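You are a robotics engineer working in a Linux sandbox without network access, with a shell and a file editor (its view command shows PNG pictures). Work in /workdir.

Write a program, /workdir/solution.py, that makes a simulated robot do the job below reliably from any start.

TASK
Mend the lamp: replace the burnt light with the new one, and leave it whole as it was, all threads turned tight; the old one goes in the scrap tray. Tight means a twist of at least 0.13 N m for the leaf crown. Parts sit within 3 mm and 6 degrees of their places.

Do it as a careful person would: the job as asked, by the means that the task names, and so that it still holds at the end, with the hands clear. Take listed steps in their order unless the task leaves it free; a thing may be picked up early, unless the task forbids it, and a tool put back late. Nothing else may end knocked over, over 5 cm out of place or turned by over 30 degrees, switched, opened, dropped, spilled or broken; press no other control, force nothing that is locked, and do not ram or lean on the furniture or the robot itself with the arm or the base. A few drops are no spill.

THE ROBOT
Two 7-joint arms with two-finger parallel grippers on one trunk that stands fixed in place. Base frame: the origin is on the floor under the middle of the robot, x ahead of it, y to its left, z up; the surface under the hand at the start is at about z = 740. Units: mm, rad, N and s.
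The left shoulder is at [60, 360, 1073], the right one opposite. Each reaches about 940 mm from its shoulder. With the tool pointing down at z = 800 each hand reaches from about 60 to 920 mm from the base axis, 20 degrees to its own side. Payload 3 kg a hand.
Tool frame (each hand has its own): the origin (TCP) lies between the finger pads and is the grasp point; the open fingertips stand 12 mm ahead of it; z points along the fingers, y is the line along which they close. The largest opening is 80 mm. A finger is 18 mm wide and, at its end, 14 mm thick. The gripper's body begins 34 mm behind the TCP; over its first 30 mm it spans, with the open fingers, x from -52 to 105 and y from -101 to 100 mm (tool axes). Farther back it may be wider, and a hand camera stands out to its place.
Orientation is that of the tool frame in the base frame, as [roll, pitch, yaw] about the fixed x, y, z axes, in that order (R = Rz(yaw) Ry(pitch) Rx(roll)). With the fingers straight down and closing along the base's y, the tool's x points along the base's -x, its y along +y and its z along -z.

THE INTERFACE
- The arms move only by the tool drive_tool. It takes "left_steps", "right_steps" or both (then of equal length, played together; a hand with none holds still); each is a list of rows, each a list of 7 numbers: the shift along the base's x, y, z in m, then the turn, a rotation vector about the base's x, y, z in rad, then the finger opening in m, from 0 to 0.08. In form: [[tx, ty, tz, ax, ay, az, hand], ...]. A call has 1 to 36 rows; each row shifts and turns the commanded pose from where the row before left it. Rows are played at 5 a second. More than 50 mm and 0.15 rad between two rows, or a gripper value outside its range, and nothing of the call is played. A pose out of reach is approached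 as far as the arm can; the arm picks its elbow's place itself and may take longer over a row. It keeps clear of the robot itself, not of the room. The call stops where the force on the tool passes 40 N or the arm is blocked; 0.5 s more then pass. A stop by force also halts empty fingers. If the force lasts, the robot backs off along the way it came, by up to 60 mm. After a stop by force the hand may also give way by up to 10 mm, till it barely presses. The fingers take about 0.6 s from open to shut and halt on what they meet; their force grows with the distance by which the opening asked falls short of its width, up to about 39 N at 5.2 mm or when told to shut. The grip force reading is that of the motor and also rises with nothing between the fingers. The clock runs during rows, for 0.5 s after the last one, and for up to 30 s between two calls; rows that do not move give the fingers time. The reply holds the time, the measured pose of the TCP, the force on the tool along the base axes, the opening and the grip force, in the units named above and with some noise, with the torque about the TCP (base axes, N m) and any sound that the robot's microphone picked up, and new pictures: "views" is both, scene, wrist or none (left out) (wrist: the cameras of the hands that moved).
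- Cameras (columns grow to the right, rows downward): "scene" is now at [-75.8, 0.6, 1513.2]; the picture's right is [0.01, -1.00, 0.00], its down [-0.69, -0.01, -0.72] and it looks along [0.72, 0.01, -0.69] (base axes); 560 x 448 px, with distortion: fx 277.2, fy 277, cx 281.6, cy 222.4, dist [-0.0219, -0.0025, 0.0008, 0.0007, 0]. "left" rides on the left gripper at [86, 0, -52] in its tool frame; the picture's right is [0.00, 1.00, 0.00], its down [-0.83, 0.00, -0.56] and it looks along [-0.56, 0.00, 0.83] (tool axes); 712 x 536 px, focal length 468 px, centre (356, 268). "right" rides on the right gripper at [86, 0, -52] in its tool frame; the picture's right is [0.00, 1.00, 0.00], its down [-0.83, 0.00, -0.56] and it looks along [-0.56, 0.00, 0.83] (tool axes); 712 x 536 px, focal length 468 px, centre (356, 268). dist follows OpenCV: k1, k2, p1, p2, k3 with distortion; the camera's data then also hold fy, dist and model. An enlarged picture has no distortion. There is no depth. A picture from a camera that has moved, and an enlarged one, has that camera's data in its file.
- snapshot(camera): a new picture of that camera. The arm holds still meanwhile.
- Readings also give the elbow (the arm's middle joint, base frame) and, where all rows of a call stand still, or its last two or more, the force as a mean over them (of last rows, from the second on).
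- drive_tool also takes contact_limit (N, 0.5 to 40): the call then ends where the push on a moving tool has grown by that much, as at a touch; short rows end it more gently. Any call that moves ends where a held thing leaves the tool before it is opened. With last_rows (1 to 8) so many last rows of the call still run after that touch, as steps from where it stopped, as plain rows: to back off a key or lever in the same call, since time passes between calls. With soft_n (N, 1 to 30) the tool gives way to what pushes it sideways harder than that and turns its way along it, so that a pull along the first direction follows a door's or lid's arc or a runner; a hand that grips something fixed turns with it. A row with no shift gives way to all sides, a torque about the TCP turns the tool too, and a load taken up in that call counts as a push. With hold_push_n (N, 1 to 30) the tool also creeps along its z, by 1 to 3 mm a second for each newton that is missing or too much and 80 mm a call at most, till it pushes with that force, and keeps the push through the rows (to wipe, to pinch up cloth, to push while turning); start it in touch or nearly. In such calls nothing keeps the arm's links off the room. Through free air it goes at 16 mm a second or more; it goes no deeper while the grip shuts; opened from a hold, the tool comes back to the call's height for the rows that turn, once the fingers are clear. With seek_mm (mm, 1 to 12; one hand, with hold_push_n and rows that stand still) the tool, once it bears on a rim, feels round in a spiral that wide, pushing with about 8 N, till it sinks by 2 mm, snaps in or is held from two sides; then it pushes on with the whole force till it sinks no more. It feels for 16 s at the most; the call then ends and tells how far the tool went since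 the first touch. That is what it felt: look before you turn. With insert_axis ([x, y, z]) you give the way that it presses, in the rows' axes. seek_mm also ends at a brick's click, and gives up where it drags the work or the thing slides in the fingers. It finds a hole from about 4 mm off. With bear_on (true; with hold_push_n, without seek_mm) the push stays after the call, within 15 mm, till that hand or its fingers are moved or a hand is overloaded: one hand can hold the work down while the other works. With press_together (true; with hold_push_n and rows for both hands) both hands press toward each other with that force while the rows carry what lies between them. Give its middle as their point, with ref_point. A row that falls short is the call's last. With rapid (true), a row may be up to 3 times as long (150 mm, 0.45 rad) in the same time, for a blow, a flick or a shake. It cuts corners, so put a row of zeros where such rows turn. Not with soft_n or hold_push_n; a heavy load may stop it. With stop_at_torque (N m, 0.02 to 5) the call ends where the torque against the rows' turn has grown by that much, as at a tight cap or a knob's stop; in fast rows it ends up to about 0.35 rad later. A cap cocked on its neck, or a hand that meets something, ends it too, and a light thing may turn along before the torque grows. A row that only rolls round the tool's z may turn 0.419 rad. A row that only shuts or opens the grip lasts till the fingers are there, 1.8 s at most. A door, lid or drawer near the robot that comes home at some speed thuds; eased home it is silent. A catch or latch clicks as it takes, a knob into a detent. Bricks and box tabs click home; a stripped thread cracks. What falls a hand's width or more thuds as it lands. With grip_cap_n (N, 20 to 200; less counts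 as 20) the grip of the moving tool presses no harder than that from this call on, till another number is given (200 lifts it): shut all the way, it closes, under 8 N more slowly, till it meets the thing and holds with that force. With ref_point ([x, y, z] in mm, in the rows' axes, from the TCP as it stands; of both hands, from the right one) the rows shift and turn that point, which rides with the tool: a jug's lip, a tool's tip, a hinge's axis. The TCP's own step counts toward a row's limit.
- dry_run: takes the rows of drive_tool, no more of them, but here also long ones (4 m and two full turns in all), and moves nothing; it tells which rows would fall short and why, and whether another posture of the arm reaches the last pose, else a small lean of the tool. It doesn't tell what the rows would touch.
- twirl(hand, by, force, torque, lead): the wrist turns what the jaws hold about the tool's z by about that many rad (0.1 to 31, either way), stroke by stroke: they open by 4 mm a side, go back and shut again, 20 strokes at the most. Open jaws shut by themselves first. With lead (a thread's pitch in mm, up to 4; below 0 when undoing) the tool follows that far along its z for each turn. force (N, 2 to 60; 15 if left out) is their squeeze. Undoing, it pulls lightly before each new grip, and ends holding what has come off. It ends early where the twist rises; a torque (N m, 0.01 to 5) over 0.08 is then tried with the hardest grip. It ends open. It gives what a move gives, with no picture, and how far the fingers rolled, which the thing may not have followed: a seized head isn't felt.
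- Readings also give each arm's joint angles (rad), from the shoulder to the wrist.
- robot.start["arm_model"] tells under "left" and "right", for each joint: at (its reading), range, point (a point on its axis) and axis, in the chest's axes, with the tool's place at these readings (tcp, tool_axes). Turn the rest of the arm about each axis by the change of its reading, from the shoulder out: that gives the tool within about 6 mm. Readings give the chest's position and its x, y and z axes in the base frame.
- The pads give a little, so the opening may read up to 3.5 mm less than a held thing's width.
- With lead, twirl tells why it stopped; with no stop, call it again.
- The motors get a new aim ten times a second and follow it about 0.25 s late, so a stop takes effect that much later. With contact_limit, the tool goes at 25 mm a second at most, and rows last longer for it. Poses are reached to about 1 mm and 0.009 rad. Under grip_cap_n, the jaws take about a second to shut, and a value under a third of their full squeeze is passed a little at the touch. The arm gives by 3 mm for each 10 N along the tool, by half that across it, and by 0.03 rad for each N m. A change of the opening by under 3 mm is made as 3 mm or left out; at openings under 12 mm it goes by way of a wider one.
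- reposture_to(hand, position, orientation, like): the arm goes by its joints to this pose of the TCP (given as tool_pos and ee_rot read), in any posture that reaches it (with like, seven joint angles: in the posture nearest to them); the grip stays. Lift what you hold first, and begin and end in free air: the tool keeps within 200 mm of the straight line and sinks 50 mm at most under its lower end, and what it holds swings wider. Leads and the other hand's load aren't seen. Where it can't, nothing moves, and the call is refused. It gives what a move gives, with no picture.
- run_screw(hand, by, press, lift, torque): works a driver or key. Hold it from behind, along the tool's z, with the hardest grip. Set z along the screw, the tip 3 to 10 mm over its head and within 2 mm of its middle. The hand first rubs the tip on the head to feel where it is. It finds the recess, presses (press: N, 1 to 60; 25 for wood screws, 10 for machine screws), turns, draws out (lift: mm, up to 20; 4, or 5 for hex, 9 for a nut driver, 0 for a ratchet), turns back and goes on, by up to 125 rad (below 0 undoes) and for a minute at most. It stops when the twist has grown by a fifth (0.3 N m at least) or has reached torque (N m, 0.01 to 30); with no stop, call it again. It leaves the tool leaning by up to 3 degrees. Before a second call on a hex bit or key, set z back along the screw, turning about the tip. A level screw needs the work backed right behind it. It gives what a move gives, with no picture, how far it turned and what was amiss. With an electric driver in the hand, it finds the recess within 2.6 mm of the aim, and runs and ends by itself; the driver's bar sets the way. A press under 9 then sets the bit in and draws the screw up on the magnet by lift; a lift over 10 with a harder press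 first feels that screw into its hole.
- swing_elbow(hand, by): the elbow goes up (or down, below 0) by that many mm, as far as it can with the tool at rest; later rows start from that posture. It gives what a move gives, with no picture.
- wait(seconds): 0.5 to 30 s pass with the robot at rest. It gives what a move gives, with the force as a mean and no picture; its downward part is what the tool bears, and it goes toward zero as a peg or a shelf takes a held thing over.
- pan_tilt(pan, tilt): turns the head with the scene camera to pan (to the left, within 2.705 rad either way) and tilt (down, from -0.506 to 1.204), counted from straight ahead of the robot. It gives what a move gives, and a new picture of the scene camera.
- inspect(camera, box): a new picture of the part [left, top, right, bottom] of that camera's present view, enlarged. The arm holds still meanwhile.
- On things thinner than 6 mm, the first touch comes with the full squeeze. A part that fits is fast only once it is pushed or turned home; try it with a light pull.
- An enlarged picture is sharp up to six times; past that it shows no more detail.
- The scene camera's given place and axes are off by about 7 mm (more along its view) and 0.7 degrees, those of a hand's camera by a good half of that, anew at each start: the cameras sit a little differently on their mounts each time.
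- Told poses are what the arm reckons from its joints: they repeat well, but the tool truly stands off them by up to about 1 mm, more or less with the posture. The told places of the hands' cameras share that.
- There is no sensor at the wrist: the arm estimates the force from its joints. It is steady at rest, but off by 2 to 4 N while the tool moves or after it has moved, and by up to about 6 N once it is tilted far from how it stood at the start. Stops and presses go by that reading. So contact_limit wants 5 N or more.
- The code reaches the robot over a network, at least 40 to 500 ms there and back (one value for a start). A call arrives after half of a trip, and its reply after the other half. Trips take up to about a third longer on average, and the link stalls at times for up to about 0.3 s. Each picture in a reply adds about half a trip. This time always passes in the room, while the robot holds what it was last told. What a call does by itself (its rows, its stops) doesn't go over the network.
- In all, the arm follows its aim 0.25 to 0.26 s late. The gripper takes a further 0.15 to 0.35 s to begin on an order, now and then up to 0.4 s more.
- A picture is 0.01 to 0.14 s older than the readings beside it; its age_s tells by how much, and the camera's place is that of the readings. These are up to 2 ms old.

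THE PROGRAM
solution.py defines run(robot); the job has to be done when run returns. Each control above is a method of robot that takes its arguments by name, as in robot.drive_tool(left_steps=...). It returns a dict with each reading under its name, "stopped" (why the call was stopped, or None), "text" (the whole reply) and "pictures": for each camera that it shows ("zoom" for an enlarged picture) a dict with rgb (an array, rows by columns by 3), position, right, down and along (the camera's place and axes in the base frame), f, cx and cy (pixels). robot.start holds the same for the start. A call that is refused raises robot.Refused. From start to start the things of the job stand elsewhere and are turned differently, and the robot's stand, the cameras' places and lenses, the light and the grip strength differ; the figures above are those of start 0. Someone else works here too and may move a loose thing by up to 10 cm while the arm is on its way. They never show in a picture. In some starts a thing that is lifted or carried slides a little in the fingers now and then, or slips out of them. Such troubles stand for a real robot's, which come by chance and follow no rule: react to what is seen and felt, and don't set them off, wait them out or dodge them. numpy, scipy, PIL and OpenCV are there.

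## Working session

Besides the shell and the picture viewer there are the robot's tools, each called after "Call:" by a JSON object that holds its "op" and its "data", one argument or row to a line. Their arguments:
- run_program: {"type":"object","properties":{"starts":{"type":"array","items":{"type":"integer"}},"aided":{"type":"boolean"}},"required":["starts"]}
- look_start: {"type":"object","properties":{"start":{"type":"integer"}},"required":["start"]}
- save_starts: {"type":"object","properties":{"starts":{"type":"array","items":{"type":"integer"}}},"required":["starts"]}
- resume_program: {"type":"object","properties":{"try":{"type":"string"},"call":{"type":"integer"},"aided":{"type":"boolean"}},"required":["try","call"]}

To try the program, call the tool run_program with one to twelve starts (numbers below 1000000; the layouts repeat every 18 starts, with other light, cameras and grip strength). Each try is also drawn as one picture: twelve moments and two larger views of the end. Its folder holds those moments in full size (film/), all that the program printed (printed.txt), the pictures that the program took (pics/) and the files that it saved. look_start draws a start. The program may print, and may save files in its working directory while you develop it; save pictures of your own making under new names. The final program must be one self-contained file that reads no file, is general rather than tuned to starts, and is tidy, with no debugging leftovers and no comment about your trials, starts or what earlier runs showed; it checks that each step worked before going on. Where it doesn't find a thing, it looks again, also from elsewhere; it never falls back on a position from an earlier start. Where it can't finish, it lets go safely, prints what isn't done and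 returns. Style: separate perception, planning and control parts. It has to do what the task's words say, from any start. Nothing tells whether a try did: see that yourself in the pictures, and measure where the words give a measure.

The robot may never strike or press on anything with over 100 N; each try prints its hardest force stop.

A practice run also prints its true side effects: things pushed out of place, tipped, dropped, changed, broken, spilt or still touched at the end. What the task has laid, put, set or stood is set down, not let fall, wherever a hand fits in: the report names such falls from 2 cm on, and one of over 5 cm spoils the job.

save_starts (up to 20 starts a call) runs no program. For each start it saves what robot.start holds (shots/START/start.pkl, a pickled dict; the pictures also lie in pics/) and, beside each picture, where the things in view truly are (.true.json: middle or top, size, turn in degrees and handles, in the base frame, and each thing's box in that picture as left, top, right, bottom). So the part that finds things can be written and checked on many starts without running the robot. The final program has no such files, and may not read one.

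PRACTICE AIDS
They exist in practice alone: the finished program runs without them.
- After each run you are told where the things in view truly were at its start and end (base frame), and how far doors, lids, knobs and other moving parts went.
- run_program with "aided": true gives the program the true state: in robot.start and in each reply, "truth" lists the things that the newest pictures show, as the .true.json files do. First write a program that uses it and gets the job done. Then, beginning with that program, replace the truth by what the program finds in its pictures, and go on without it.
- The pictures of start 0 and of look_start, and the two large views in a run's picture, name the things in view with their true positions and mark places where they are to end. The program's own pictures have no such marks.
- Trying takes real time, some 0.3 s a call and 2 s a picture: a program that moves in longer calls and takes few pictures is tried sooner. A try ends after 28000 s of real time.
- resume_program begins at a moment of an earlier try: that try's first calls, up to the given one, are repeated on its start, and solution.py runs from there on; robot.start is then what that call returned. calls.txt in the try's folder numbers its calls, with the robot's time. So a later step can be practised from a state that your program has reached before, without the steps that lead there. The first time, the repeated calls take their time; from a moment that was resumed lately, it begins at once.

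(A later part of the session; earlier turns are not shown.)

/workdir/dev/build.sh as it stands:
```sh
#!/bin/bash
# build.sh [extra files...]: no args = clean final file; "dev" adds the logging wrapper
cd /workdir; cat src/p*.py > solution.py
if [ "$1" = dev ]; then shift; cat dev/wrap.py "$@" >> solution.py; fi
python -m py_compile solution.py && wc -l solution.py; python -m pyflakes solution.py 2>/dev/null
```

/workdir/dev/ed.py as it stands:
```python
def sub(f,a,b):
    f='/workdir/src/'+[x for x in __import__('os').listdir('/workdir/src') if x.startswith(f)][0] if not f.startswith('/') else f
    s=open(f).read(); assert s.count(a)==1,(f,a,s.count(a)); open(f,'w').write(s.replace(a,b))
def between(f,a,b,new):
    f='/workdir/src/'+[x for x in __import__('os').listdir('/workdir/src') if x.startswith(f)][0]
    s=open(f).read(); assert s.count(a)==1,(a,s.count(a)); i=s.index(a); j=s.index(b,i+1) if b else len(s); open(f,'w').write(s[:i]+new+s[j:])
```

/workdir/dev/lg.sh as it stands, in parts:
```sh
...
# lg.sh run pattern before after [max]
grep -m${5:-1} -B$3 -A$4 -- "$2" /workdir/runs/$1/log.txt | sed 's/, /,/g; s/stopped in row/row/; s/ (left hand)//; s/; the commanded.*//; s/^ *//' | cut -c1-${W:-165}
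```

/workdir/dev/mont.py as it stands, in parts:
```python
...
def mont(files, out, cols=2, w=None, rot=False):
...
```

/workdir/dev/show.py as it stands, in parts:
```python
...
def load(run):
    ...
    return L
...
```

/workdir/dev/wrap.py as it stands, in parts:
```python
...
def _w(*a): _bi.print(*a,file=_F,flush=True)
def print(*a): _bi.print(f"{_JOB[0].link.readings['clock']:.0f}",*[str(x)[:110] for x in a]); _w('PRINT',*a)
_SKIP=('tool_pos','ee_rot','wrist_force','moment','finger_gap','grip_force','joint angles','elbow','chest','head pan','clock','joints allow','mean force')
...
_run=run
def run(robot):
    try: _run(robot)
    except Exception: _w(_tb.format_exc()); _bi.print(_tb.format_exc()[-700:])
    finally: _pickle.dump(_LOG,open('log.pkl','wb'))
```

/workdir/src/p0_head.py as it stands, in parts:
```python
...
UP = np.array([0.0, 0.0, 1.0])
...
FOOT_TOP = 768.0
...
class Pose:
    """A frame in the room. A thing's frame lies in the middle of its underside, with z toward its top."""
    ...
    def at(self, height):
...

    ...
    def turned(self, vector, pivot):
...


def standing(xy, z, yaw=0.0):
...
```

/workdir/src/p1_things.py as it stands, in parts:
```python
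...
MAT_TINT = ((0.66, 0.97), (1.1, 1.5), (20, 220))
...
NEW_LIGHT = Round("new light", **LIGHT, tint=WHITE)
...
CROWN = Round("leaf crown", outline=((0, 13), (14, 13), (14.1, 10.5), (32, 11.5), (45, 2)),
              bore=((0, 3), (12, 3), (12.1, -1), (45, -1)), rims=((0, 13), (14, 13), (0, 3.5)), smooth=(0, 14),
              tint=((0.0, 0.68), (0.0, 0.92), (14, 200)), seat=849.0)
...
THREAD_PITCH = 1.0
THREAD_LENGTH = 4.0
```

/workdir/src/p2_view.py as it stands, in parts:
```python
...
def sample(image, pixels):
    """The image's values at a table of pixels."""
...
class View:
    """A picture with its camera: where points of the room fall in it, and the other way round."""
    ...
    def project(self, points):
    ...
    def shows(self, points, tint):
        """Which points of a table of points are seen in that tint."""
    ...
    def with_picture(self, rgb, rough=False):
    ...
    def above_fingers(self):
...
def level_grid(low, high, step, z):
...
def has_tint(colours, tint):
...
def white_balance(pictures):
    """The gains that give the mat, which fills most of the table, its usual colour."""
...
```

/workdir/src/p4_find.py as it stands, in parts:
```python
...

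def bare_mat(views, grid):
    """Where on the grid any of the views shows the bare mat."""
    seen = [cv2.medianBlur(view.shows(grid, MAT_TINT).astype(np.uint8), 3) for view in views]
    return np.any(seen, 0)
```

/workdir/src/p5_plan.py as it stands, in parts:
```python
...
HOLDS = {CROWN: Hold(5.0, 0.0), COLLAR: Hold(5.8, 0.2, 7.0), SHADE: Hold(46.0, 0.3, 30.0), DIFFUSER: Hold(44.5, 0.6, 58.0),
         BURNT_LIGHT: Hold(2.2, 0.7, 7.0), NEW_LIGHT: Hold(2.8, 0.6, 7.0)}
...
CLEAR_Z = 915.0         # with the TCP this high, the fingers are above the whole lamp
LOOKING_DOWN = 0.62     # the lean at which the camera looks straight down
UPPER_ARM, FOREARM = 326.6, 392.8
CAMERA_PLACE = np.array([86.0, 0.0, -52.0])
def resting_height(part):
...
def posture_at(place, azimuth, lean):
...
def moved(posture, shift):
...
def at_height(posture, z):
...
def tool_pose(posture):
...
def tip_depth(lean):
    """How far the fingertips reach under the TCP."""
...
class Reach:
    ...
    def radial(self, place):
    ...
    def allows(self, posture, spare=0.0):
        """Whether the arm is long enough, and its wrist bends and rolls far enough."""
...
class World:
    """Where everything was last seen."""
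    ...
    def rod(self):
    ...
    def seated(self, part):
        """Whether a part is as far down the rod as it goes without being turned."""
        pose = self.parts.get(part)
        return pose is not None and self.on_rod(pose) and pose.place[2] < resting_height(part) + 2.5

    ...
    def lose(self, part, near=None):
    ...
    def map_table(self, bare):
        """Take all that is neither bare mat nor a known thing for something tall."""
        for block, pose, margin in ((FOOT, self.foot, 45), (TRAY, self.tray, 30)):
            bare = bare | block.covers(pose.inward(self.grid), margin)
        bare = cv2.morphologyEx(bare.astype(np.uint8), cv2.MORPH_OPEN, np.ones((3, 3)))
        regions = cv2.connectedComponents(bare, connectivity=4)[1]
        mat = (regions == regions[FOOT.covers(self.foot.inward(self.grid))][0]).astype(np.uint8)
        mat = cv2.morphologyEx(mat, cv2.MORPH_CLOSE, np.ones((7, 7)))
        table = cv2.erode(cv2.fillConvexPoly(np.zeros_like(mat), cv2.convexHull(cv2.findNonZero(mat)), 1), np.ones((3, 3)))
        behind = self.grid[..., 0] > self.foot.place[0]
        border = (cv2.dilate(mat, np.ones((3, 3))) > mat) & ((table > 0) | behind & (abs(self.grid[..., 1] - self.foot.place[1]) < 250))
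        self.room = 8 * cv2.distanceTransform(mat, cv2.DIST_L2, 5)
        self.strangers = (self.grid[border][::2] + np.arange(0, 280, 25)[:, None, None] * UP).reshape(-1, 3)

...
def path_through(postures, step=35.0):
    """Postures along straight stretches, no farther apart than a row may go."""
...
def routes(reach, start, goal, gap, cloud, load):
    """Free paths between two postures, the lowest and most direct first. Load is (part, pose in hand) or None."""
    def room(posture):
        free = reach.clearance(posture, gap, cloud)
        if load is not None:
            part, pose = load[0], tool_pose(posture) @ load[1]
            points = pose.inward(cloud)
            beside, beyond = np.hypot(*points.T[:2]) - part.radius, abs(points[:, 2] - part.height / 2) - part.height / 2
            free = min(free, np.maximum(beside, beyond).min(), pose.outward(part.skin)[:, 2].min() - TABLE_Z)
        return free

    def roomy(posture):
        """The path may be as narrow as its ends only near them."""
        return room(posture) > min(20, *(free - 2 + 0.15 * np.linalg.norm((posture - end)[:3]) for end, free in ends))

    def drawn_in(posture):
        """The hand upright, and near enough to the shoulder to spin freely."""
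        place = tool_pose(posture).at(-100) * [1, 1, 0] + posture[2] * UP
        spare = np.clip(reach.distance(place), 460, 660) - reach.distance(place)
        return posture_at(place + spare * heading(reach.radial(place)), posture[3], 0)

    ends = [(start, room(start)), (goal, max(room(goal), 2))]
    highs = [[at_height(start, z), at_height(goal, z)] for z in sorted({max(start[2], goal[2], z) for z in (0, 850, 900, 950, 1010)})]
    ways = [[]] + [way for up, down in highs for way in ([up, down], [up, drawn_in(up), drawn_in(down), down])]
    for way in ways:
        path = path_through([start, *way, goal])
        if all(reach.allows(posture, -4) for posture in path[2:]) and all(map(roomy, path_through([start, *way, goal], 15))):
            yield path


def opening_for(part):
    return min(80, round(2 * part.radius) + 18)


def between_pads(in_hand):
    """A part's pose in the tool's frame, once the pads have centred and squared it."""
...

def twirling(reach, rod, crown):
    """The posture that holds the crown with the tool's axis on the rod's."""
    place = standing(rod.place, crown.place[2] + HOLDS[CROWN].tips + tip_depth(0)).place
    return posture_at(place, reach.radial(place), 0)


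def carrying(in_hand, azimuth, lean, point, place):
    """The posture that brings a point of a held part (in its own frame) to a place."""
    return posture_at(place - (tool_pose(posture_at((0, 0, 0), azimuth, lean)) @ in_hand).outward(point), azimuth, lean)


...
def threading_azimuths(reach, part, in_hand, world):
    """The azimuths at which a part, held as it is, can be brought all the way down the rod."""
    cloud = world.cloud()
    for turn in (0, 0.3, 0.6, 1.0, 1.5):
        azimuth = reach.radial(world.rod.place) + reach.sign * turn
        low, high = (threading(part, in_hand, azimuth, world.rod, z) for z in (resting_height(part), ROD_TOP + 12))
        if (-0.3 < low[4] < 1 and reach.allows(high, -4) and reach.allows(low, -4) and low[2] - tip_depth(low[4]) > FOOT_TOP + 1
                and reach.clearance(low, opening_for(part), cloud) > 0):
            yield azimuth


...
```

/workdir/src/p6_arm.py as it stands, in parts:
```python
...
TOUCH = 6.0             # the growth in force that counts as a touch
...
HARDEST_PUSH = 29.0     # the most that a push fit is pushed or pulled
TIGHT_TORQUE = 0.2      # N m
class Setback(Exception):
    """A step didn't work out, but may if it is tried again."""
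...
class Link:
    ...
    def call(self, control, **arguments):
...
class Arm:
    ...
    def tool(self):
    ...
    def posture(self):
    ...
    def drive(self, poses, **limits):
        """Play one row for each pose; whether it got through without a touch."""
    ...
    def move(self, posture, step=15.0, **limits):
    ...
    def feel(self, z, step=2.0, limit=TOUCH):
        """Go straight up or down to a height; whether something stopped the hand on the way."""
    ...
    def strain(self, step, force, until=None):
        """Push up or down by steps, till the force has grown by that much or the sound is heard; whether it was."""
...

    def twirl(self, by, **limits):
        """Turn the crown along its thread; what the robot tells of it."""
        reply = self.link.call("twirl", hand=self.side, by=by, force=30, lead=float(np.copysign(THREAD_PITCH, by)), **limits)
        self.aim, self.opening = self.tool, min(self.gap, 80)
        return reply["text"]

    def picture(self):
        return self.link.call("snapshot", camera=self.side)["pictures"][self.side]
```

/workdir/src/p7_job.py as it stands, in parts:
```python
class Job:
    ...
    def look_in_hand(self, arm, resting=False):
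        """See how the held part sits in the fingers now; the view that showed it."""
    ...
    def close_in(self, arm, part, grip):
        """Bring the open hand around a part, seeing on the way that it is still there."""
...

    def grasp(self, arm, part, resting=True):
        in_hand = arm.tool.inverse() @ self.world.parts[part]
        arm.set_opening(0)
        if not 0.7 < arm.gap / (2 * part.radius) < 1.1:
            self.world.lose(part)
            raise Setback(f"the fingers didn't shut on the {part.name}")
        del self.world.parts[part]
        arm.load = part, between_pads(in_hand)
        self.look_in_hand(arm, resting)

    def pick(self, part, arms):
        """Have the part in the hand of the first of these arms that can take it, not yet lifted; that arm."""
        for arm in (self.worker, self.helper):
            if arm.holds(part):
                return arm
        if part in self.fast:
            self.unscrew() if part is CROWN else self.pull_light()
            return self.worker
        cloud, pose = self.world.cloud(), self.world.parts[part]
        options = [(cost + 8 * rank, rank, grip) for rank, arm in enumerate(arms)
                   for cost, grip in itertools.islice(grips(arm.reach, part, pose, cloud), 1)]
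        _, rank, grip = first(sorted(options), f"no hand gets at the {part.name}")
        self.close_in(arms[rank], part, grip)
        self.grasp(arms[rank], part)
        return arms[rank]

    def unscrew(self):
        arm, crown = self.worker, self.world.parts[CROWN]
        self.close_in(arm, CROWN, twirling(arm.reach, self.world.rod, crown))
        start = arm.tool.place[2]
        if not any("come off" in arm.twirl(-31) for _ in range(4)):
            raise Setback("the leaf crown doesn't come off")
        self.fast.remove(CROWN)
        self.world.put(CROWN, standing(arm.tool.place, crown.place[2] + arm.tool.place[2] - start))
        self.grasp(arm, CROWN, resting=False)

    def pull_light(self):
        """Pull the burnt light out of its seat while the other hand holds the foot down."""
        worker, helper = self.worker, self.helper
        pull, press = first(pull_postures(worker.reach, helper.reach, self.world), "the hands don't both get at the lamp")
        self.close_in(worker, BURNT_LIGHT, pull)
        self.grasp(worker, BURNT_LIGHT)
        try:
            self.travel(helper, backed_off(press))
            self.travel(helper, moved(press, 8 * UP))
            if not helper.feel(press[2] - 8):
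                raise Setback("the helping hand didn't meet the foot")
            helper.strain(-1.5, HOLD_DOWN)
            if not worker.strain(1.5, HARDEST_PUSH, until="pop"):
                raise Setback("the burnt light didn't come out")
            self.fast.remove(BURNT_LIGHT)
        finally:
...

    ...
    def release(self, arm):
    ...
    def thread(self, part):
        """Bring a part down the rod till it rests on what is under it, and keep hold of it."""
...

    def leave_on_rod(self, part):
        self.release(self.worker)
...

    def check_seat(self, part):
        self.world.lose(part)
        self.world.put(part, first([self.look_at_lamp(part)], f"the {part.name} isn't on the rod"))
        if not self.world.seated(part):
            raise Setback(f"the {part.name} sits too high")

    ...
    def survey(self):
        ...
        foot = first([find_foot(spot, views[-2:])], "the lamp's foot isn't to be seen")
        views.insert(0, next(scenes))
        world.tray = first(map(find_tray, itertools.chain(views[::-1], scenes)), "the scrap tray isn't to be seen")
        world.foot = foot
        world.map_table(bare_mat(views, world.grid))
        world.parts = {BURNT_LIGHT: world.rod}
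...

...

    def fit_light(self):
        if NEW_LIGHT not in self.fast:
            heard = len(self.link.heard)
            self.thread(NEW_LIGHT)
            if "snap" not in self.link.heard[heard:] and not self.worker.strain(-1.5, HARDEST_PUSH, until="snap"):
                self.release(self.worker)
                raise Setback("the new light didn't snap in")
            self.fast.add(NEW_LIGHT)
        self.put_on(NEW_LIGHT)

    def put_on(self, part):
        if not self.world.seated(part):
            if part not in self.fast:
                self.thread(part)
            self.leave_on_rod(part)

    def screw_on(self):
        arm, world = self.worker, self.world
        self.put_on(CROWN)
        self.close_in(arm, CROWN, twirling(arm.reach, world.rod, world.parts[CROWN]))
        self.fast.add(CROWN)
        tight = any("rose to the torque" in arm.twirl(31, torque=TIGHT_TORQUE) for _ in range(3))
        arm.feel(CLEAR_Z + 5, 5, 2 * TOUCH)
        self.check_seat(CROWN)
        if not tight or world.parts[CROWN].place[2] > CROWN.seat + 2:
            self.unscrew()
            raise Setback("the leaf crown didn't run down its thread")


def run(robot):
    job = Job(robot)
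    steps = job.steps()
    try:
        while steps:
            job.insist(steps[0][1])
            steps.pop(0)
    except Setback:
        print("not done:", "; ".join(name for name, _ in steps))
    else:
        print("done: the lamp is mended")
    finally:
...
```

```bash
cd /workdir; grep -n -i "stroke\|twirl\|stop_at" dev/a2.py dev/xlib.py | cut -c1-240; grep -n "def stroke" -A14 dev/a2.py dev/xlib.py | cut -c1-200; for s in 4; do grep -m1 -B16 "twirl" runs/009_start$s/log.txt | sed 's/, /,/g' | cut -c1-150; done; echo; grep -B17 "rose to" runs/009_start3/log.txt | sed 's/, /,/g' | cut -c1-170; grep -il "stop_at_torque" runs/*/solution.py | head
```

```text
dev/a2.py:105:def strokes(A,n,sign,q,span=4.8):
dev/a2.py:109:        r=A.drive([[0]*7]+turn,'stroke',**({'stop_at_torque':0.25} if sign<0 else {}))
dev/a2.py:163:    strokes(L,6,1,q); L.snap('loose leaf crown'); tr('crown')
dev/a2.py:164:    L.upd(robot.twirl(hand='left',by=-20,force=30,lead=-1.0),'twirl'); L.grip(0); L.snap('off leaf crown'); tr('crown')
dev/a2.py:185:    strokes(L,5,-1,q); L.snap('screwed leaf crown'); tr('crown')
dev/a2.py:186:    L.upd(robot.twirl(hand='left',by=25,force=30,lead=1.0,torque=0.2),'twirl'); L.snap('tight leaf crown'); tr()
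dev/a2.py:105:def strokes(A,n,sign,q,span=4.8):
dev/a2.py-106-    m=12; lead=1.0
dev/a2.py-107-    for i in range(n):
dev/a2.py-108-        turn=[[0,0,sign*lead*span/m/2/np.pi/1000,0,0,sign*span/m,0.0]]*m
dev/a2.py-109-        r=A.drive([[0]*7]+turn,'stroke',**({'stop_at_torque':0.25} if sign<0 else {}))
dev/a2.py-110-        A.hand=0.04
dev/a2.py-111-        if r['stopped']: return
dev/a2.py-112-        A.drive([[0]*6+[0.04]]+[[0,0,0,0,0,-sign*span/m,0.04]]*m,'back')
dev/a2.py-113-def margins(A,q):
dev/a2.py-114-    R=aim(*q[3:]); v=np.array(q[:3])-207*R[:,2]-[*A.sh,1073]; t=R.T@v
dev/a2.py-115-    reach=719.4-np.hypot(t[2],np.hypot(t[0],t[1])-88)
dev/a2.py-116-    ang=A.sg*np.arctan2(t[1],t[0]); rel=A.sg*(q[3]-A.radial(q)); ang+=2*np.pi*np.round((rel-ang)/2/np.pi)
dev/a2.py-117-    return reach,min(ang+0.51,5.22-ang)
dev/a2.py-118-def unwrap(A,q):
dev/a2.py-119-    return max(([*q[:3],q[3]+k*2*np.pi,q[4]] for k in (-2,-1,0,1,2)),key=lambda q:margins(A,q)[1])
15.2 l go [719.2,74.6,979.3,-0.263,0.639] F [0.7,2.8,-1.2] M [-0.12,0.01,-0.1] gap 80.0 0.0 
17.7 l go [785.0,159.3,920.2,-0.469,0.002] F [0.4,0.1,0.1] M [-0.08,0.0,0.03] gap 50.0 0.0 
20.1 l go [784.9,159.6,866.5,-0.469,0.0] F [0.0,0.3,0.4] M [-0.21,0.0,0.1] gap 50.0 0.0 
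24.3 l stroke [784.9,160.7,867.3,4.333,-0.002] F [0.1,-0.7,-0.6] M [0.01,-0.05,0.06] gap 26.8 38.2 
28.2 l back [785.2,160.6,867.8,-0.473,0.0] F [0.1,0.7,-0.6] M [-0.14,0.15,0.09] gap 39.6 0.1 
31.9 l stroke [784.7,160.4,868.6,4.33,-0.002] F [-0.2,-0.4,-1.4] M [0.14,0.07,0.06] gap 26.8 37.7 
35.6 l back [784.8,160.3,869.1,-0.478,-0.0] F [1.4,0.1,-1.5] M [-0.04,0.13,-0.03] gap 39.6 0.0 
39.4 l stroke [784.9,160.4,869.6,4.332,-0.002] F [-1.2,0.7,-0.4] M [-0.13,-0.02,-0.2] gap 26.4 38.1 
43.2 l back [784.6,160.1,869.1,-0.475,-0.002] F [-0.4,-0.1,-0.8] M [-0.06,-0.06,0.0] gap 39.6 0.0 
46.9 l stroke [784.9,160.3,871.2,4.328,-0.002] F [0.3,0.6,-0.5] M [0.07,0.09,-0.08] gap 26.0 37.8 
50.6 l back [785.4,160.4,872.0,-0.477,0.0] F [0.4,0.1,-0.5] M [-0.14,-0.02,-0.09] gap 40.0 0.2 
54.4 l stroke [784.9,160.0,872.4,4.333,-0.002] F [1.1,0.8,-2.2] M [-0.22,0.18,-0.07] gap 26.4 38.2 
58.0 l back [785.2,160.7,871.9,-0.478,-0.0] F [0.0,0.8,0.0] M [-0.09,-0.05,0.07] gap 40.4 0.1 
61.7 l stroke [784.8,160.7,873.1,4.335,0.002] F [0.6,1.1,-1.4] M [-0.12,-0.03,-0.03] gap 26.8 38.2 
65.5 l back [784.7,160.0,873.5,-0.477,-0.007] F [0.7,0.0,-1.3] M [-0.05,0.21,0.05] gap 39.6 0.0 
   T leaf crown [785.0,161.0,875.0] 122.0 0 [853.0,898.0]
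76.6 l twirl [784.6,159.7,878.1,4.939,-0.002] F [-0.1,0.2,-1.5] M [-0.03,0.0,-0.12] gap 27.2 30.9 ['fingers rolled: -5.411','strokes: 2','stopped: it 

   T leaf crown [658.0,137.0,812.0] -43.0 0 [789.0,834.0]
324.9 l go [786.2,10.8,885.8,4.25,0.002] F [-1.2,-0.6,1.0] M [-0.06,-0.17,-0.11] gap 25.8 39.0 ['stops so far: 1,the hardest at 40 N']
325.6 l settle [785.6,10.0,884.3,4.25,0.002] F [-0.8,0.5,0.0] M [-0.12,-0.11,-0.07] gap 25.8 39.1 ['stops so far: 1,the hardest at 40 N']
   T leaf crown [786.0,9.0,890.0] -43.0 0 [867.0,912.0]
328.1 l enter [785.0,10.4,870.4,4.25,0.002] F [-3.1,2.4,0.3] M [0.01,0.03,0.06] gap 25.8 38.8 ['stops so far: 1,the hardest at 40 N',"stopped in row 9 (left hand): the fo
   T leaf crown [785.0,9.0,876.0] -43.0 0 [853.0,898.0]
331.3 l stroke [785.3,10.2,869.5,-0.552,0.0] F [1.9,0.0,0.4] M [-0.11,-0.1,-0.03] gap 25.8 38.4 ['stops so far: 1,the hardest at 40 N']
335.0 l back [785.1,10.4,869.6,4.259,0.0] F [0.4,0.1,0.7] M [0.03,-0.04,-0.04] gap 40.0 0.0 ['stops so far: 1,the hardest at 40 N']
338.6 l stroke [785.2,10.0,868.3,-0.55,0.0] F [-0.2,-1.1,2.3] M [-0.02,-0.18,-0.13] gap 26.4 38.6 ['stops so far: 1,the hardest at 40 N']
342.3 l back [784.8,9.9,868.6,4.257,0.0] F [0.1,-0.6,0.8] M [0.07,-0.03,-0.16] gap 40.3 0.1 ['stops so far: 1,the hardest at 40 N']
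348.3 l stroke [785.1,10.1,867.4,-0.559,0.0] F [0.1,-1.2,2.3] M [0.1,-0.12,-0.09] gap 26.7 39.4 ['stops so far: 1,the hardest at 40 N']
351.8 l back [785.3,10.1,866.1,4.259,0.0] F [0.1,0.6,0.4] M [-0.03,-0.05,-0.03] gap 39.7 0.1 ['stops so far: 1,the hardest at 40 N']
355.4 l stroke [785.3,10.2,865.7,-0.552,-0.001] F [0.4,-1.6,0.3] M [0.14,-0.06,-0.06] gap 26.7 38.8 ['stops so far: 1,the hardest at 40 N']
358.9 l back [785.4,9.4,865.7,4.257,0.0] F [1.0,0.2,1.9] M [0.06,0.21,-0.12] gap 39.7 0.0 ['stops so far: 1,the hardest at 40 N']
363.3 l stroke [785.4,10.1,865.0,-0.555,0.0] F [2.6,-2.5,2.1] M [0.0,0.06,-0.08] gap 26.4 38.9 ['stops so far: 1,the hardest at 40 N']
367.6 l back [785.4,10.3,863.7,4.258,-0.002] F [1.2,-0.8,1.4] M [0.14,0.02,-0.03] gap 40.3 0.1 ['stops so far: 1,the hardest at 40 N']
   T leaf crown [785.0,10.0,872.0] 22.0 0 [849.0,894.0]
382.6 l twirl [785.0,10.8,863.7,2.808,-0.002] F [0.2,-0.6,-0.2] M [-0.01,0.1,-0.09] gap 40.6 0.1 ['stops so far: 1,the hardest at 40 N','fingers rolled: 1.117','strokes: 
runs/008_start0/solution.py
runs/008_start11/solution.py
runs/008_start6/solution.py
runs/008_start7/solution.py
runs/009_start0/solution.py
runs/009_start1/solution.py
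runs/009_start10/solution.py
runs/009_start11/solution.py
runs/009_start2/solution.py
runs/009_start3/solution.py
```

```bash
cd /workdir; cat >> dev/lib.py <<'E'
def world_of(run):
    L=load(run); k=[i for i,e in enumerate(L) if e['foot']][0]; e=L[k]; W=World(); W.foot=Pose(*e['foot']); W.tray=Pose(*e['tray'])
    vs=[View(x['pic'],balance=white_balance([x['pic']])) if x['side']=='scene' else View(x['pic'],e['mount'],e['balance']) for x in L[:k]]
    W.bare=bare_mat(vs,W.grid); W.map_table(W.bare); W.views=vs; return W
E
cat > dev/t_map.py <<'E'
from lib import *
ims=[]
for f in sorted(glob.glob(f'runs/{sys.argv[1]}')):
    W=world_of(f[5:]); v=W.views[0]; g=level_grid((250,-700),(1200,900),4,740); im=np.ascontiguousarray(sample(v.rgb,v.project(g))[...,::-1])
    m=cv2.resize((W.room>0).astype(np.uint8),im.shape[1::-1],interpolation=0); im[cv2.morphologyEx(m,cv2.MORPH_GRADIENT,np.ones((2,2)))>0]=(0,255,0)
    ij=np.clip(((W.strangers-W.grid[0,0])[:,:2]/4).astype(int),0,np.array(im.shape[:2])-2)
    for a in(0,1):
        for b in (0,1): im[ij[:,0]+a,ij[:,1]+b]=(0,0,255)
    ims.append(im[::-1,::-1])
mont(ims,'pics/m.png',4)
E
python dev/t_map.py "011_*"
```

```text
(no output)
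```

View /workdir/pics/m.png

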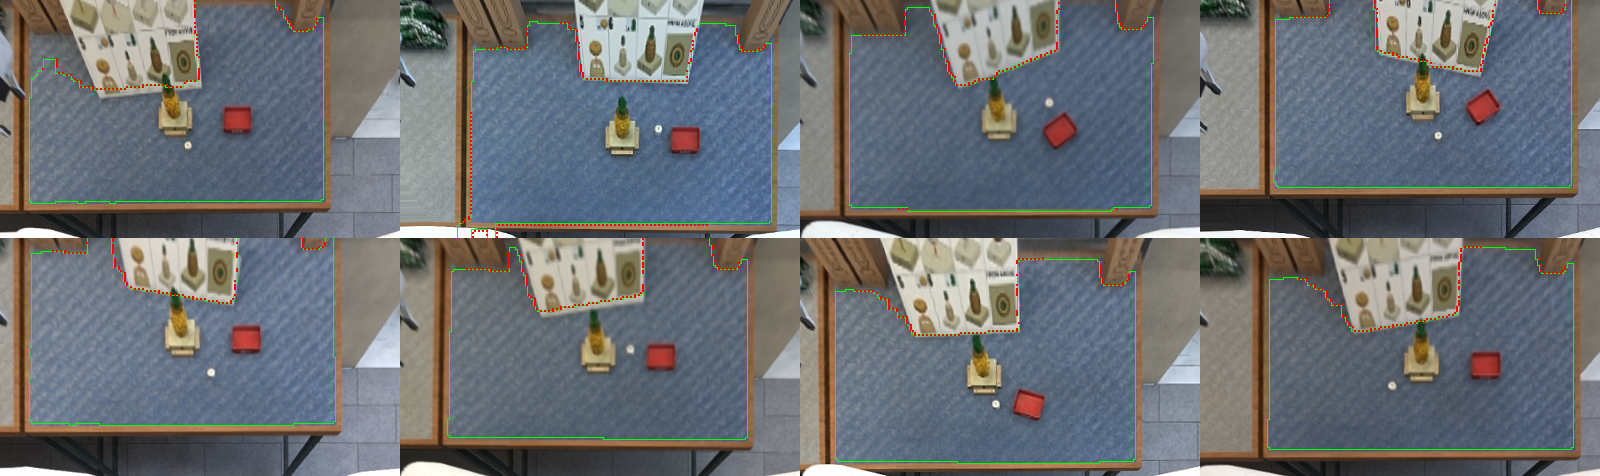

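```bash
cd /workdir; cat > dev/t_map2.py <<'E'
from lib import *
ims=[]
for r in ('011_start0','011_start5','011_start1'):
    W=world_of(r)
    for v in W.views[1:]:
        im=np.clip(v.rgb*v.balance,0,255).astype(np.uint8); m=has_tint(im.astype(float),MAT_TINT); im[m,1]=np.minimum(im[m,1].astype(int)+70,255); ims.append(im[...,::-1])
mont(ims,'pics/m.png',5,300)
E
python dev/t_map2.py
```

```text
(no output)
```

View /workdir/pics/m.png

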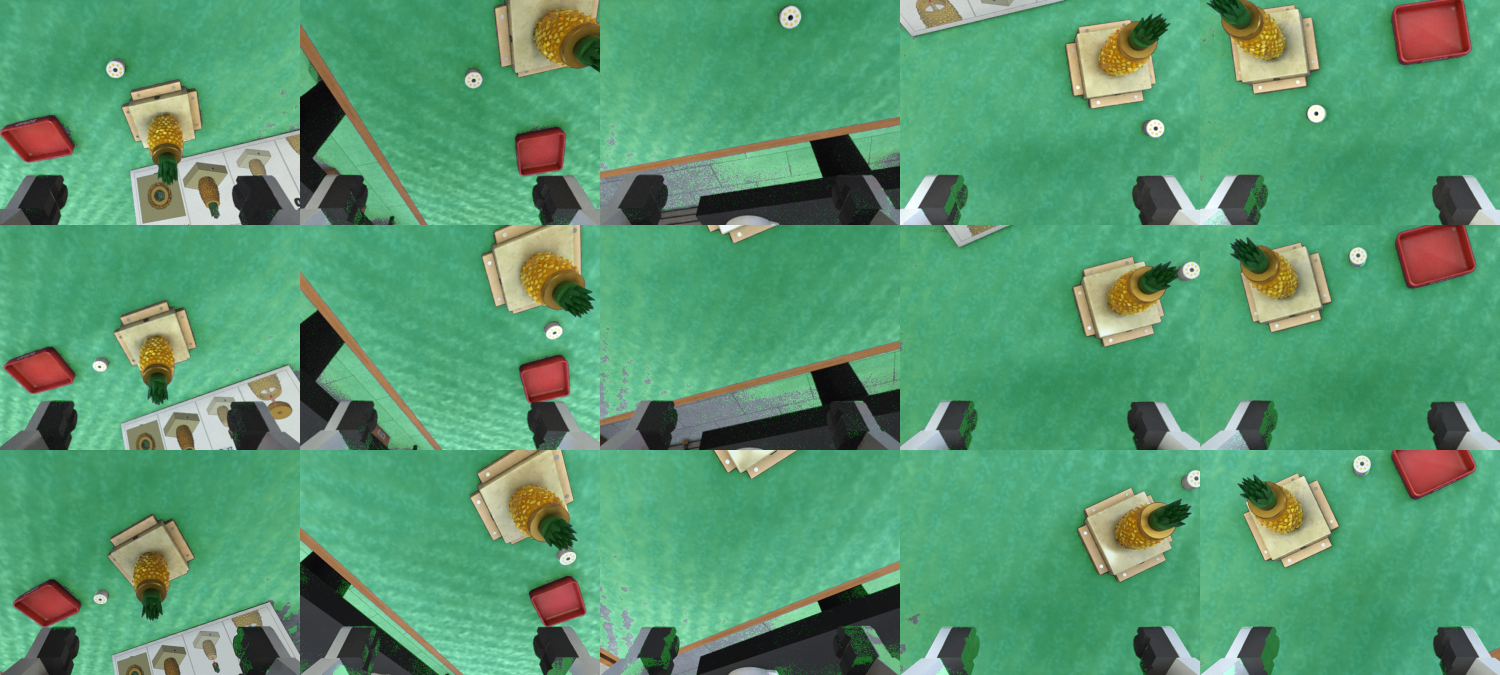

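```bash
cd /workdir/dev && python - <<'E'
from ed import *
between('p4','def bare_mat(',None,'''def bare_mat(view, grid):
    """Where on the grid a view shows the bare mat: the largest stretch of its tint."""
    tinted = view.with_picture(cv2.blur(view.rgb, (3, 3))).shows(grid, MAT_TINT).astype(np.uint8)
    regions = cv2.connectedComponents(cv2.erode(tinted, np.ones((3, 3))), connectivity=4)[1]
    largest = regions == np.bincount(regions.ravel(), minlength=2)[1:].argmax() + 1
    return cv2.dilate(largest.astype(np.uint8), np.ones((3, 3))) > 0
''')
sub('p7','''        views.insert(0, next(scenes))
''','''        views = [next(scenes), *(view.above_fingers() for view in views)]
''')
sub('p7','world.map_table(bare_mat(views, world.grid))','world.map_table(np.any([bare_mat(view, world.grid) for view in views], 0))')
sub('/workdir/dev/lib.py','W.bare=bare_mat(vs,W.grid)','W.bare=np.any([bare_mat(v.above_fingers() if i else v,W.grid) for i,v in enumerate(vs)],0)')
# routes
between('p5','    def roomy(posture):','    def drawn_in','''    def roomy(posture, widening):
        """The path may be as narrow as its ends only over or near them."""
        return room(posture) > min(20, *(free - 3 + widening * np.hypot(*(posture - end)[:2]) for end, free in ends))

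''')
between('p5','    ends = [(start','def opening_for','''    ends = [(start, room(start)), (goal, max(room(goal), 4))]
    highs = [[at_height(start, z), at_height(goal, z)] for z in sorted({max(start[2], goal[2], z) for z in (0, 850, 900, 950, 1010)})]
    ways = [[]] + [way for up, down in highs for way in ([up, down], [up, drawn_in(up), drawn_in(down), down])]
    for widening, way in itertools.product((0.2, 0.02), ways):
        path = path_through([start, *way, goal])
        reached = itertools.dropwhile(lambda allowed: not allowed, (reach.allows(posture, -4) for posture in path))
        if all(reached) and all(roomy(posture, widening) for posture in path_through([start, *way, goal], 15)):
            yield path


''')
between('p5','def twirling(','def carrying','''def on_crown(reach, rod, crown, wound):
    """The posture around the crown with the tool's axis on the rod's, wound that far counterclockwise into a stroke."""
    place = standing(rod.place, crown.place[2] + HOLDS[CROWN].tips + tip_depth(0)).place
    return posture_at(place, reach.radial(place) + min(reach.sign, 0) * STROKE + wound, 0)


def screwed(posture, rod, angle, pitch=THREAD_PITCH):
    """The posture that follows the crown along its thread by an angle; counterclockwise undoes it."""
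    place = Pose(posture[:3]).turned(angle * UP, rod.place).at(pitch * angle / (2 * np.pi))
    return posture_at(place, posture[3] + angle, posture[4])


def screw_path(posture, rod, angle, pitch=THREAD_PITCH):
    rows = int(abs(angle) / (0.13 if abs(posture[4]) > 1e-6 else 0.38)) + 1
    return [screwed(posture, rod, angle * (row + 1) / rows, pitch) for row in range(rows)]


''')
sub('p5','''    for turn in (0, 0.3, 0.6, 1.0, 1.5):
        azimuth = reach.radial(world.rod.place) + reach.sign * turn
''','''    azimuths = reach.radial(world.rod.place) + reach.sign * np.array([0, 0.3, 0.6, 1.0, 1.5])
    for azimuth in [on_crown(reach, world.rod, world.rod, STROKE)[3]] if part is CROWN else azimuths:
''')
sub('p5','''        if (-0.3 < low[4] < 1 and reach''','''        if part is CROWN and (abs(low[4]) > 0.06 or np.hypot(*(low[:2] - world.rod.place[:2])) > 4):
            return
        if (-0.3 < low[4] < 1 and reach''')
sub('p5','UPPER_ARM, FOREARM = ','STROKE = 4.6            # how far the wrist turns the crown with one grip\nUPPER_ARM, FOREARM = ')
sub('p5','pose.place[2] < resting_height(part) + 2.5','pose.place[2] < resting_height(part) + (6 if part.seat == FOOT_TOP else 3)')
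between('p6','    def twirl(','    def picture','''    def screw(self, rod, angle, **limits):
        """Turn about the rod: shut, along the thread; open, on the level."""
        path = screw_path(self.posture, rod, angle, THREAD_PITCH * (self.opening == 0))
        return self.drive([tool_pose(posture) for posture in path], **limits)

    def tug(self):
        """Whether what the hand holds comes up under a light pull."""
        before = at_height(self.posture, self.tool.place[2])
        self.drive([tool_pose(moved(before, 4 * UP))] * 3)
        if self.tool.place[2] > before[2] + 2.2:
            return True
        self.move(before)
        return False

    def tighten(self):
        """Turn the crown on by one short stroke, ending open; whether it has become tight."""
        start = self.posture
        reply = self.link.call("twirl", hand=self.side, by=3.2, force=30, lead=THREAD_PITCH, torque=TIGHT_TORQUE)
        self.aim, self.opening = self.tool, min(self.gap, 80)
        self.move(posture_at((*start[:2], self.aim.place[2]), self.posture[3], 0))
        return "rose to the torque" in reply["text"]

''')
between('p7','    def unscrew(','    def pull_light','''    def unscrew(self):
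        """Turn the crown stroke by stroke, till it comes up."""
        arm, world = self.worker, self.world
        self.close_in(arm, CROWN, on_crown(arm.reach, world.rod, world.parts[CROWN], 0))
        for _ in range(12):
            self.grasp(arm, CROWN)
            arm.screw(world.rod, STROKE)
            if arm.tug():
                self.fast.remove(CROWN)
                return
            self.release(arm)
            arm.screw(world.rod, -STROKE)
        raise Setback("the leaf crown doesn't come off")

''')
sub('p7','def grasp(self, arm, part, resting=True):','def grasp(self, arm, part):')
sub('p7','''between_pads(in_hand)
        self.look_in_hand(arm, resting)''','''between_pads(in_hand)''')
sub('p7','''        self.grasp(arms[rank], part)
''','''        self.grasp(arms[rank], part)
        self.look_in_hand(arms[rank], resting=True)
''')
between('p7','    def leave_on_rod','    def check_seat','')
sub('p7','''    def check_seat(self, part):
''','''    def check_seat(self, part):
        """Take the open hand off a part on the rod, and see that it sits where it belongs."""
        self.worker.feel(CLEAR_Z, 5, 2 * TOUCH)
''')
between('p7','    def fit_light','def run(','''    def fit_light(self):
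        if NEW_LIGHT not in self.fast:
            heard = len(self.link.heard)
            self.thread(NEW_LIGHT)
            snapped = "snap" in self.link.heard[heard:] or self.worker.strain(-1.5, HARDEST_PUSH, until="snap")
            self.release(self.worker)
            if not snapped:
                raise Setback("the new light didn't snap in")
            self.fast.add(NEW_LIGHT)
        self.check_seat(NEW_LIGHT)

    def put_on(self, part):
        if not self.world.seated(part):
            self.thread(part)
            self.release(self.worker)
            self.check_seat(part)

    def screw_on(self):
        """Start the crown on its thread with the grip that brought it, then turn it on till it is tight."""
        arm, world = self.worker, self.world
        if CROWN in self.fast or world.seated(CROWN):
            self.close_in(arm, CROWN, on_crown(arm.reach, world.rod, world.parts[CROWN], STROKE))
        else:
            self.thread(CROWN)
            arm.screw(world.rod, -STROKE)
            self.release(arm)
        self.fast.add(CROWN)
        for _ in range(12):
            start = on_crown(arm.reach, world.rod, world.parts[CROWN], STROKE - 0.4)
            arm.move(posture_at((*start[:2], max(arm.tool.place[2], start[2] - THREAD_LENGTH)), arm.posture[3], 0))
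            arm.screw(world.rod, start[3] - arm.posture[3])
            if arm.tighten():
                break
        else:
            self.fast.remove(CROWN)
            world.lose(CROWN)
            raise Setback("the leaf crown doesn't get tight")
        self.check_seat(CROWN)
        if world.parts[CROWN].place[2] > CROWN.seat + 2.5:
            self.unscrew()
            raise Setback("the leaf crown didn't run down its thread")


''')
sub('/workdir/dev/wrap.py','''def print(*a): _bi.print(f"{_JOB[0].link.readings['clock']:.0f}",*[str(x)[:110] for x in a]); _w('PRINT',*a)''','''_SAID=[]
def print(*a):
    _w('PRINT',*a); _SAID.append(a)
    if _SAID.count(a)<3: _bi.print(f"{_JOB[0].link.readings['clock']:.0f}",*[str(x).replace('setback: the ','')[:50] for x in a],end='; ')''')
sub('/workdir/dev/wrap.py','_tb.format_exc()[-700:]','_tb.format_exc()[-100:]')
E
cd ..; dev/build.sh dev; python dev/t_map.py "011_*"
```

```text
1771 solution.py
```

View /workdir/pics/m.png

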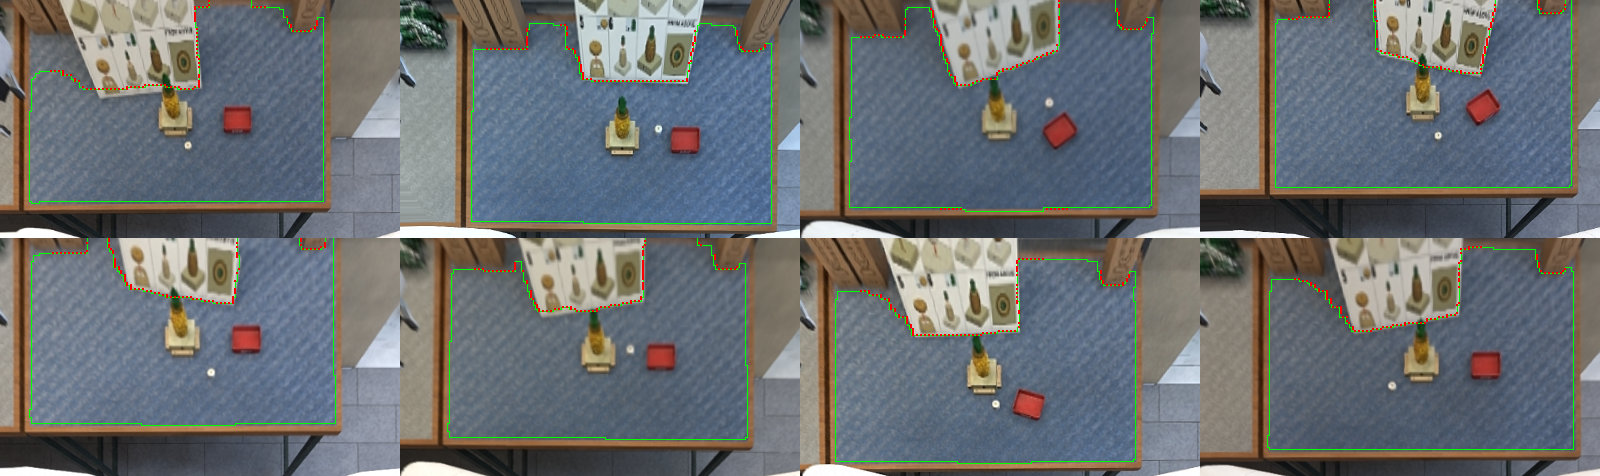

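```bash
cd /workdir/dev && python - <<'E'
from ed import *
sub('p5','cv2.findNonZero(mat)), 1), np.ones((3, 3)))','cv2.findNonZero(mat)), 1), np.ones((9, 9)))')
E
cd ..; dev/build.sh dev
```

```text
1771 solution.py
```

Call:
{"op": "run_program", "data": {
  "starts": [0,1,2,3,4,6,7],
  "aided": true
}}

```text
start 0: the program ran to its end; ended at 53 s after 35 calls; force stops 0; side effects: none; picture: runs/012_start0/film.png
truly, at the start (base frame, mm): citrine shade middle [735.0, 210.0, 804.0], turned -90.0 degrees; brass collar middle [735.0, 210.0, 842.0], turned -90.0 degrees; new light middle [622.0, 158.0, 748.0], turned 0.0 degrees; leaf crown middle [735.0, 210.0, 871.0], turned -90.0 degrees; scrap tray top [725.0, -40.0, 744.0], turned -90.0 degrees; scrap tray middle [725.0, -40.0, 751.0], turned -90.0 degrees
truly, at the end (base frame, mm): citrine shade middle [735.0, 210.0, 804.0], turned -90.0 degrees; brass collar middle [735.0, 210.0, 842.0], turned -90.0 degrees; new light middle [622.0, 158.0, 748.0], turned 0.0 degrees; leaf crown middle [735.0, 210.0, 871.0], turned -90.0 degrees; scrap tray top [725.0, -40.0, 744.0], turned -90.0 degrees
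41 left hand finds no free way; 47 left hand finds no free way; 47 not done: take off the leaf crown; take off the brass collar;

start 1: the program ran to its end; ended at 621 s after 348 calls; force stops 0; side effects: none; picture: runs/012_start1/film.png
truly, at the start (base frame, mm): citrine shade middle [635.0, 10.0, 804.0], turned -90.0 degrees; brass collar middle [635.0, 10.0, 842.0], turned -90.0 degrees; new light middle [669.0, -133.0, 748.0], turned 95.0 degrees; leaf crown middle [635.0, 10.0, 871.0], turned -90.0 degrees; scrap tray top [625.0, -240.0, 744.0], turned -90.0 degrees; scrap tray middle [625.0, -240.0, 751.0], turned -90.0 degrees; marble lamp foot middle [635.0, 10.0, 800.0], turned -90.0 degrees
truly, at the end (base frame, mm): citrine shade middle [636.0, 10.0, 804.0], turned -104.0 degrees; brass collar middle [636.0, 10.0, 842.0], turned -89.0 degrees; leaf crown middle [635.0, 10.0, 871.0], turned -48.0 degrees; burnt light middle [625.0, -239.0, 752.0], turned -50.0 degrees; scrap tray top [625.0, -240.0, 744.0], turned -90.0 degrees
615 done: the lamp is mended;

start 2: the program ran to its end; ended at 490 s after 332 calls; force stops 0; side effects: none; picture: runs/012_start2/film.png
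truly, at the start (base frame, mm): citrine shade middle [685.0, 110.0, 804.0], turned -90.0 degrees; brass collar middle [685.0, 110.0, 842.0], turned -90.0 degrees; new light middle [752.0, -86.0, 748.0], turned 58.0 degrees; leaf crown middle [685.0, 110.0, 871.0], turned -90.0 degrees; scrap tray top [644.0, -128.0, 744.0], turned 126.0 degrees; scrap tray middle [644.0, -128.0, 751.0], turned 126.0 degrees; marble lamp foot middle [685.0, 110.0, 800.0], turned -90.0 degrees
truly, at the end (base frame, mm): frosted diffuser middle [466.0, 92.0, 770.0], turned -73.0 degrees; citrine shade middle [682.0, 286.0, 776.0], turned -73.0 degrees; brass collar middle [562.0, -3.0, 747.0], turned -90.0 degrees; new light middle [752.0, -86.0, 748.0], turned 58.0 degrees; leaf crown middle [538.0, 188.0, 762.0], turned 50.0 degrees; burnt light middle [685.0, 110.0, 776.0], turned -90.0 degrees; scrap tray top [644.0, -128.0, 744.0], turned 126.0 degrees
280 right hand finds no free way; 302 right hand finds no free way; 477 not done: put the burnt light in the scrap tray; fit the new;

start 3: the program ran to its end; ended at 531 s after 363 calls; force stops 0; side effects: none; picture: runs/012_start3/film.png
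truly, at the start (base frame, mm): citrine shade middle [785.0, 10.0, 804.0], turned -90.0 degrees; brass collar middle [785.0, 10.0, 842.0], turned -90.0 degrees; new light middle [649.0, -51.0, 748.0], turned 151.0 degrees; leaf crown middle [785.0, 10.0, 871.0], turned -90.0 degrees; scrap tray top [761.0, -230.0, 744.0], turned -56.0 degrees
truly, at the end (base frame, mm): frosted diffuser middle [733.0, 259.0, 770.0], turned -69.0 degrees; citrine shade middle [564.0, -127.0, 776.0], turned -90.0 degrees; brass collar middle [588.0, 42.0, 747.0], turned -89.0 degrees; new light middle [649.0, -51.0, 748.0], turned 151.0 degrees; leaf crown middle [683.0, 140.0, 762.0], turned 51.0 degrees; burnt light middle [563.0, 141.0, 748.0], turned -90.0 degrees; scrap tray top [761.0, -230.0, 744.0], turned -56.0 degrees
185 citrine shade took something along; 215 citrine shade took something along; 315 citrine shade isn't where it was; 495 right hand finds no free way; 496 right hand finds no free way; 509 not done: put the burnt light in the scrap tray; fit the new;

start 4: the program ran to its end; ended at 723 s after 405 calls; force stops 0; side effects: none; picture: runs/012_start4/film.png
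truly, at the start (base frame, mm): citrine shade middle [785.0, 160.0, 804.0], turned -90.0 degrees; brass collar middle [785.0, 160.0, 842.0], turned -90.0 degrees; new light middle [645.0, 48.0, 748.0], turned 108.0 degrees; leaf crown middle [785.0, 160.0, 871.0], turned -90.0 degrees; scrap tray top [775.0, -90.0, 744.0], turned -90.0 degrees; scrap tray middle [775.0, -90.0, 751.0], turned -90.0 degrees; marble lamp foot middle [785.0, 160.0, 800.0], turned -90.0 degrees
truly, at the end (base frame, mm): citrine shade middle [786.0, 160.0, 804.0], turned -97.0 degrees; brass collar middle [786.0, 160.0, 842.0], turned -87.0 degrees; leaf crown middle [785.0, 160.0, 871.0], turned -78.0 degrees; burnt light middle [776.0, -90.0, 752.0], turned -13.0 degrees; scrap tray top [775.0, -91.0, 744.0], turned -90.0 degrees
340 setback: stopped in row 9 (left hand): the arm was; 349 setback: stopped in row 10 (left hand): the arm wa; 358 setback: stopped in row 9 (left hand): the arm was; 367 setback: stopped in row 10 (left hand): the arm wa; 377 setback: stopped in row 11 (left hand): the arm wa; 456 frosted diffuser has moved; 717 done: the lamp is mended;

start 6: the program ran to its end; ended at 763 s after 409 calls; force stops 0; side effects: none; picture: runs/012_start6/film.png
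truly, at the start (base frame, mm): citrine shade middle [635.0, 160.0, 804.0], turned -90.0 degrees; brass collar middle [635.0, 160.0, 842.0], turned -90.0 degrees; new light middle [523.0, 114.0, 748.0], turned 66.0 degrees; leaf crown middle [635.0, 160.0, 871.0], turned -90.0 degrees; scrap tray top [519.0, -16.0, 744.0], turned -107.0 degrees; scrap tray middle [519.0, -16.0, 751.0], turned -107.0 degrees; marble lamp foot middle [635.0, 160.0, 800.0], turned -90.0 degrees
truly, at the end (base frame, mm): citrine shade middle [636.0, 160.0, 804.0], turned -91.0 degrees; brass collar middle [636.0, 160.0, 842.0], turned -78.0 degrees; leaf crown middle [635.0, 160.0, 871.0], turned -76.0 degrees; burnt light middle [519.0, -17.0, 752.0], turned -171.0 degrees; scrap tray top [519.0, -16.0, 744.0], turned -107.0 degrees
758 done: the lamp is mended;

start 7: the program ran to its end; ended at 407 s after 283 calls; force stops 0; side effects: none; picture: runs/012_start7/film.png
truly, at the start (base frame, mm): citrine shade middle [685.0, 10.0, 804.0], turned -90.0 degrees; brass collar middle [685.0, 10.0, 842.0], turned -90.0 degrees; new light middle [596.0, 124.0, 748.0], turned -78.0 degrees; leaf crown middle [685.0, 10.0, 871.0], turned -90.0 degrees; scrap tray top [675.0, -240.0, 744.0], turned -90.0 degrees; marble lamp foot middle [685.0, 10.0, 800.0], turned -90.0 degrees; scrap tray middle [675.0, -240.0, 751.0], turned -90.0 degrees
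truly, at the end (base frame, mm): frosted diffuser middle [490.0, 164.0, 770.0], turned -49.0 degrees; citrine shade middle [682.0, 189.0, 776.0], turned -89.0 degrees; brass collar middle [514.0, 44.0, 747.0], turned -89.0 degrees; new light middle [686.0, 9.0, 776.0], turned -83.0 degrees; leaf crown middle [538.0, -76.0, 762.0], turned 52.0 degrees; burnt light middle [675.0, -251.0, 752.0], turned -30.0 degrees; scrap tray top [675.0, -241.0, 744.0], turned -90.0 degrees
381 left hand finds no free way; 382 left hand finds no free way; 388 not done: put on the frosted diffuser; put on the citrine sh;
```

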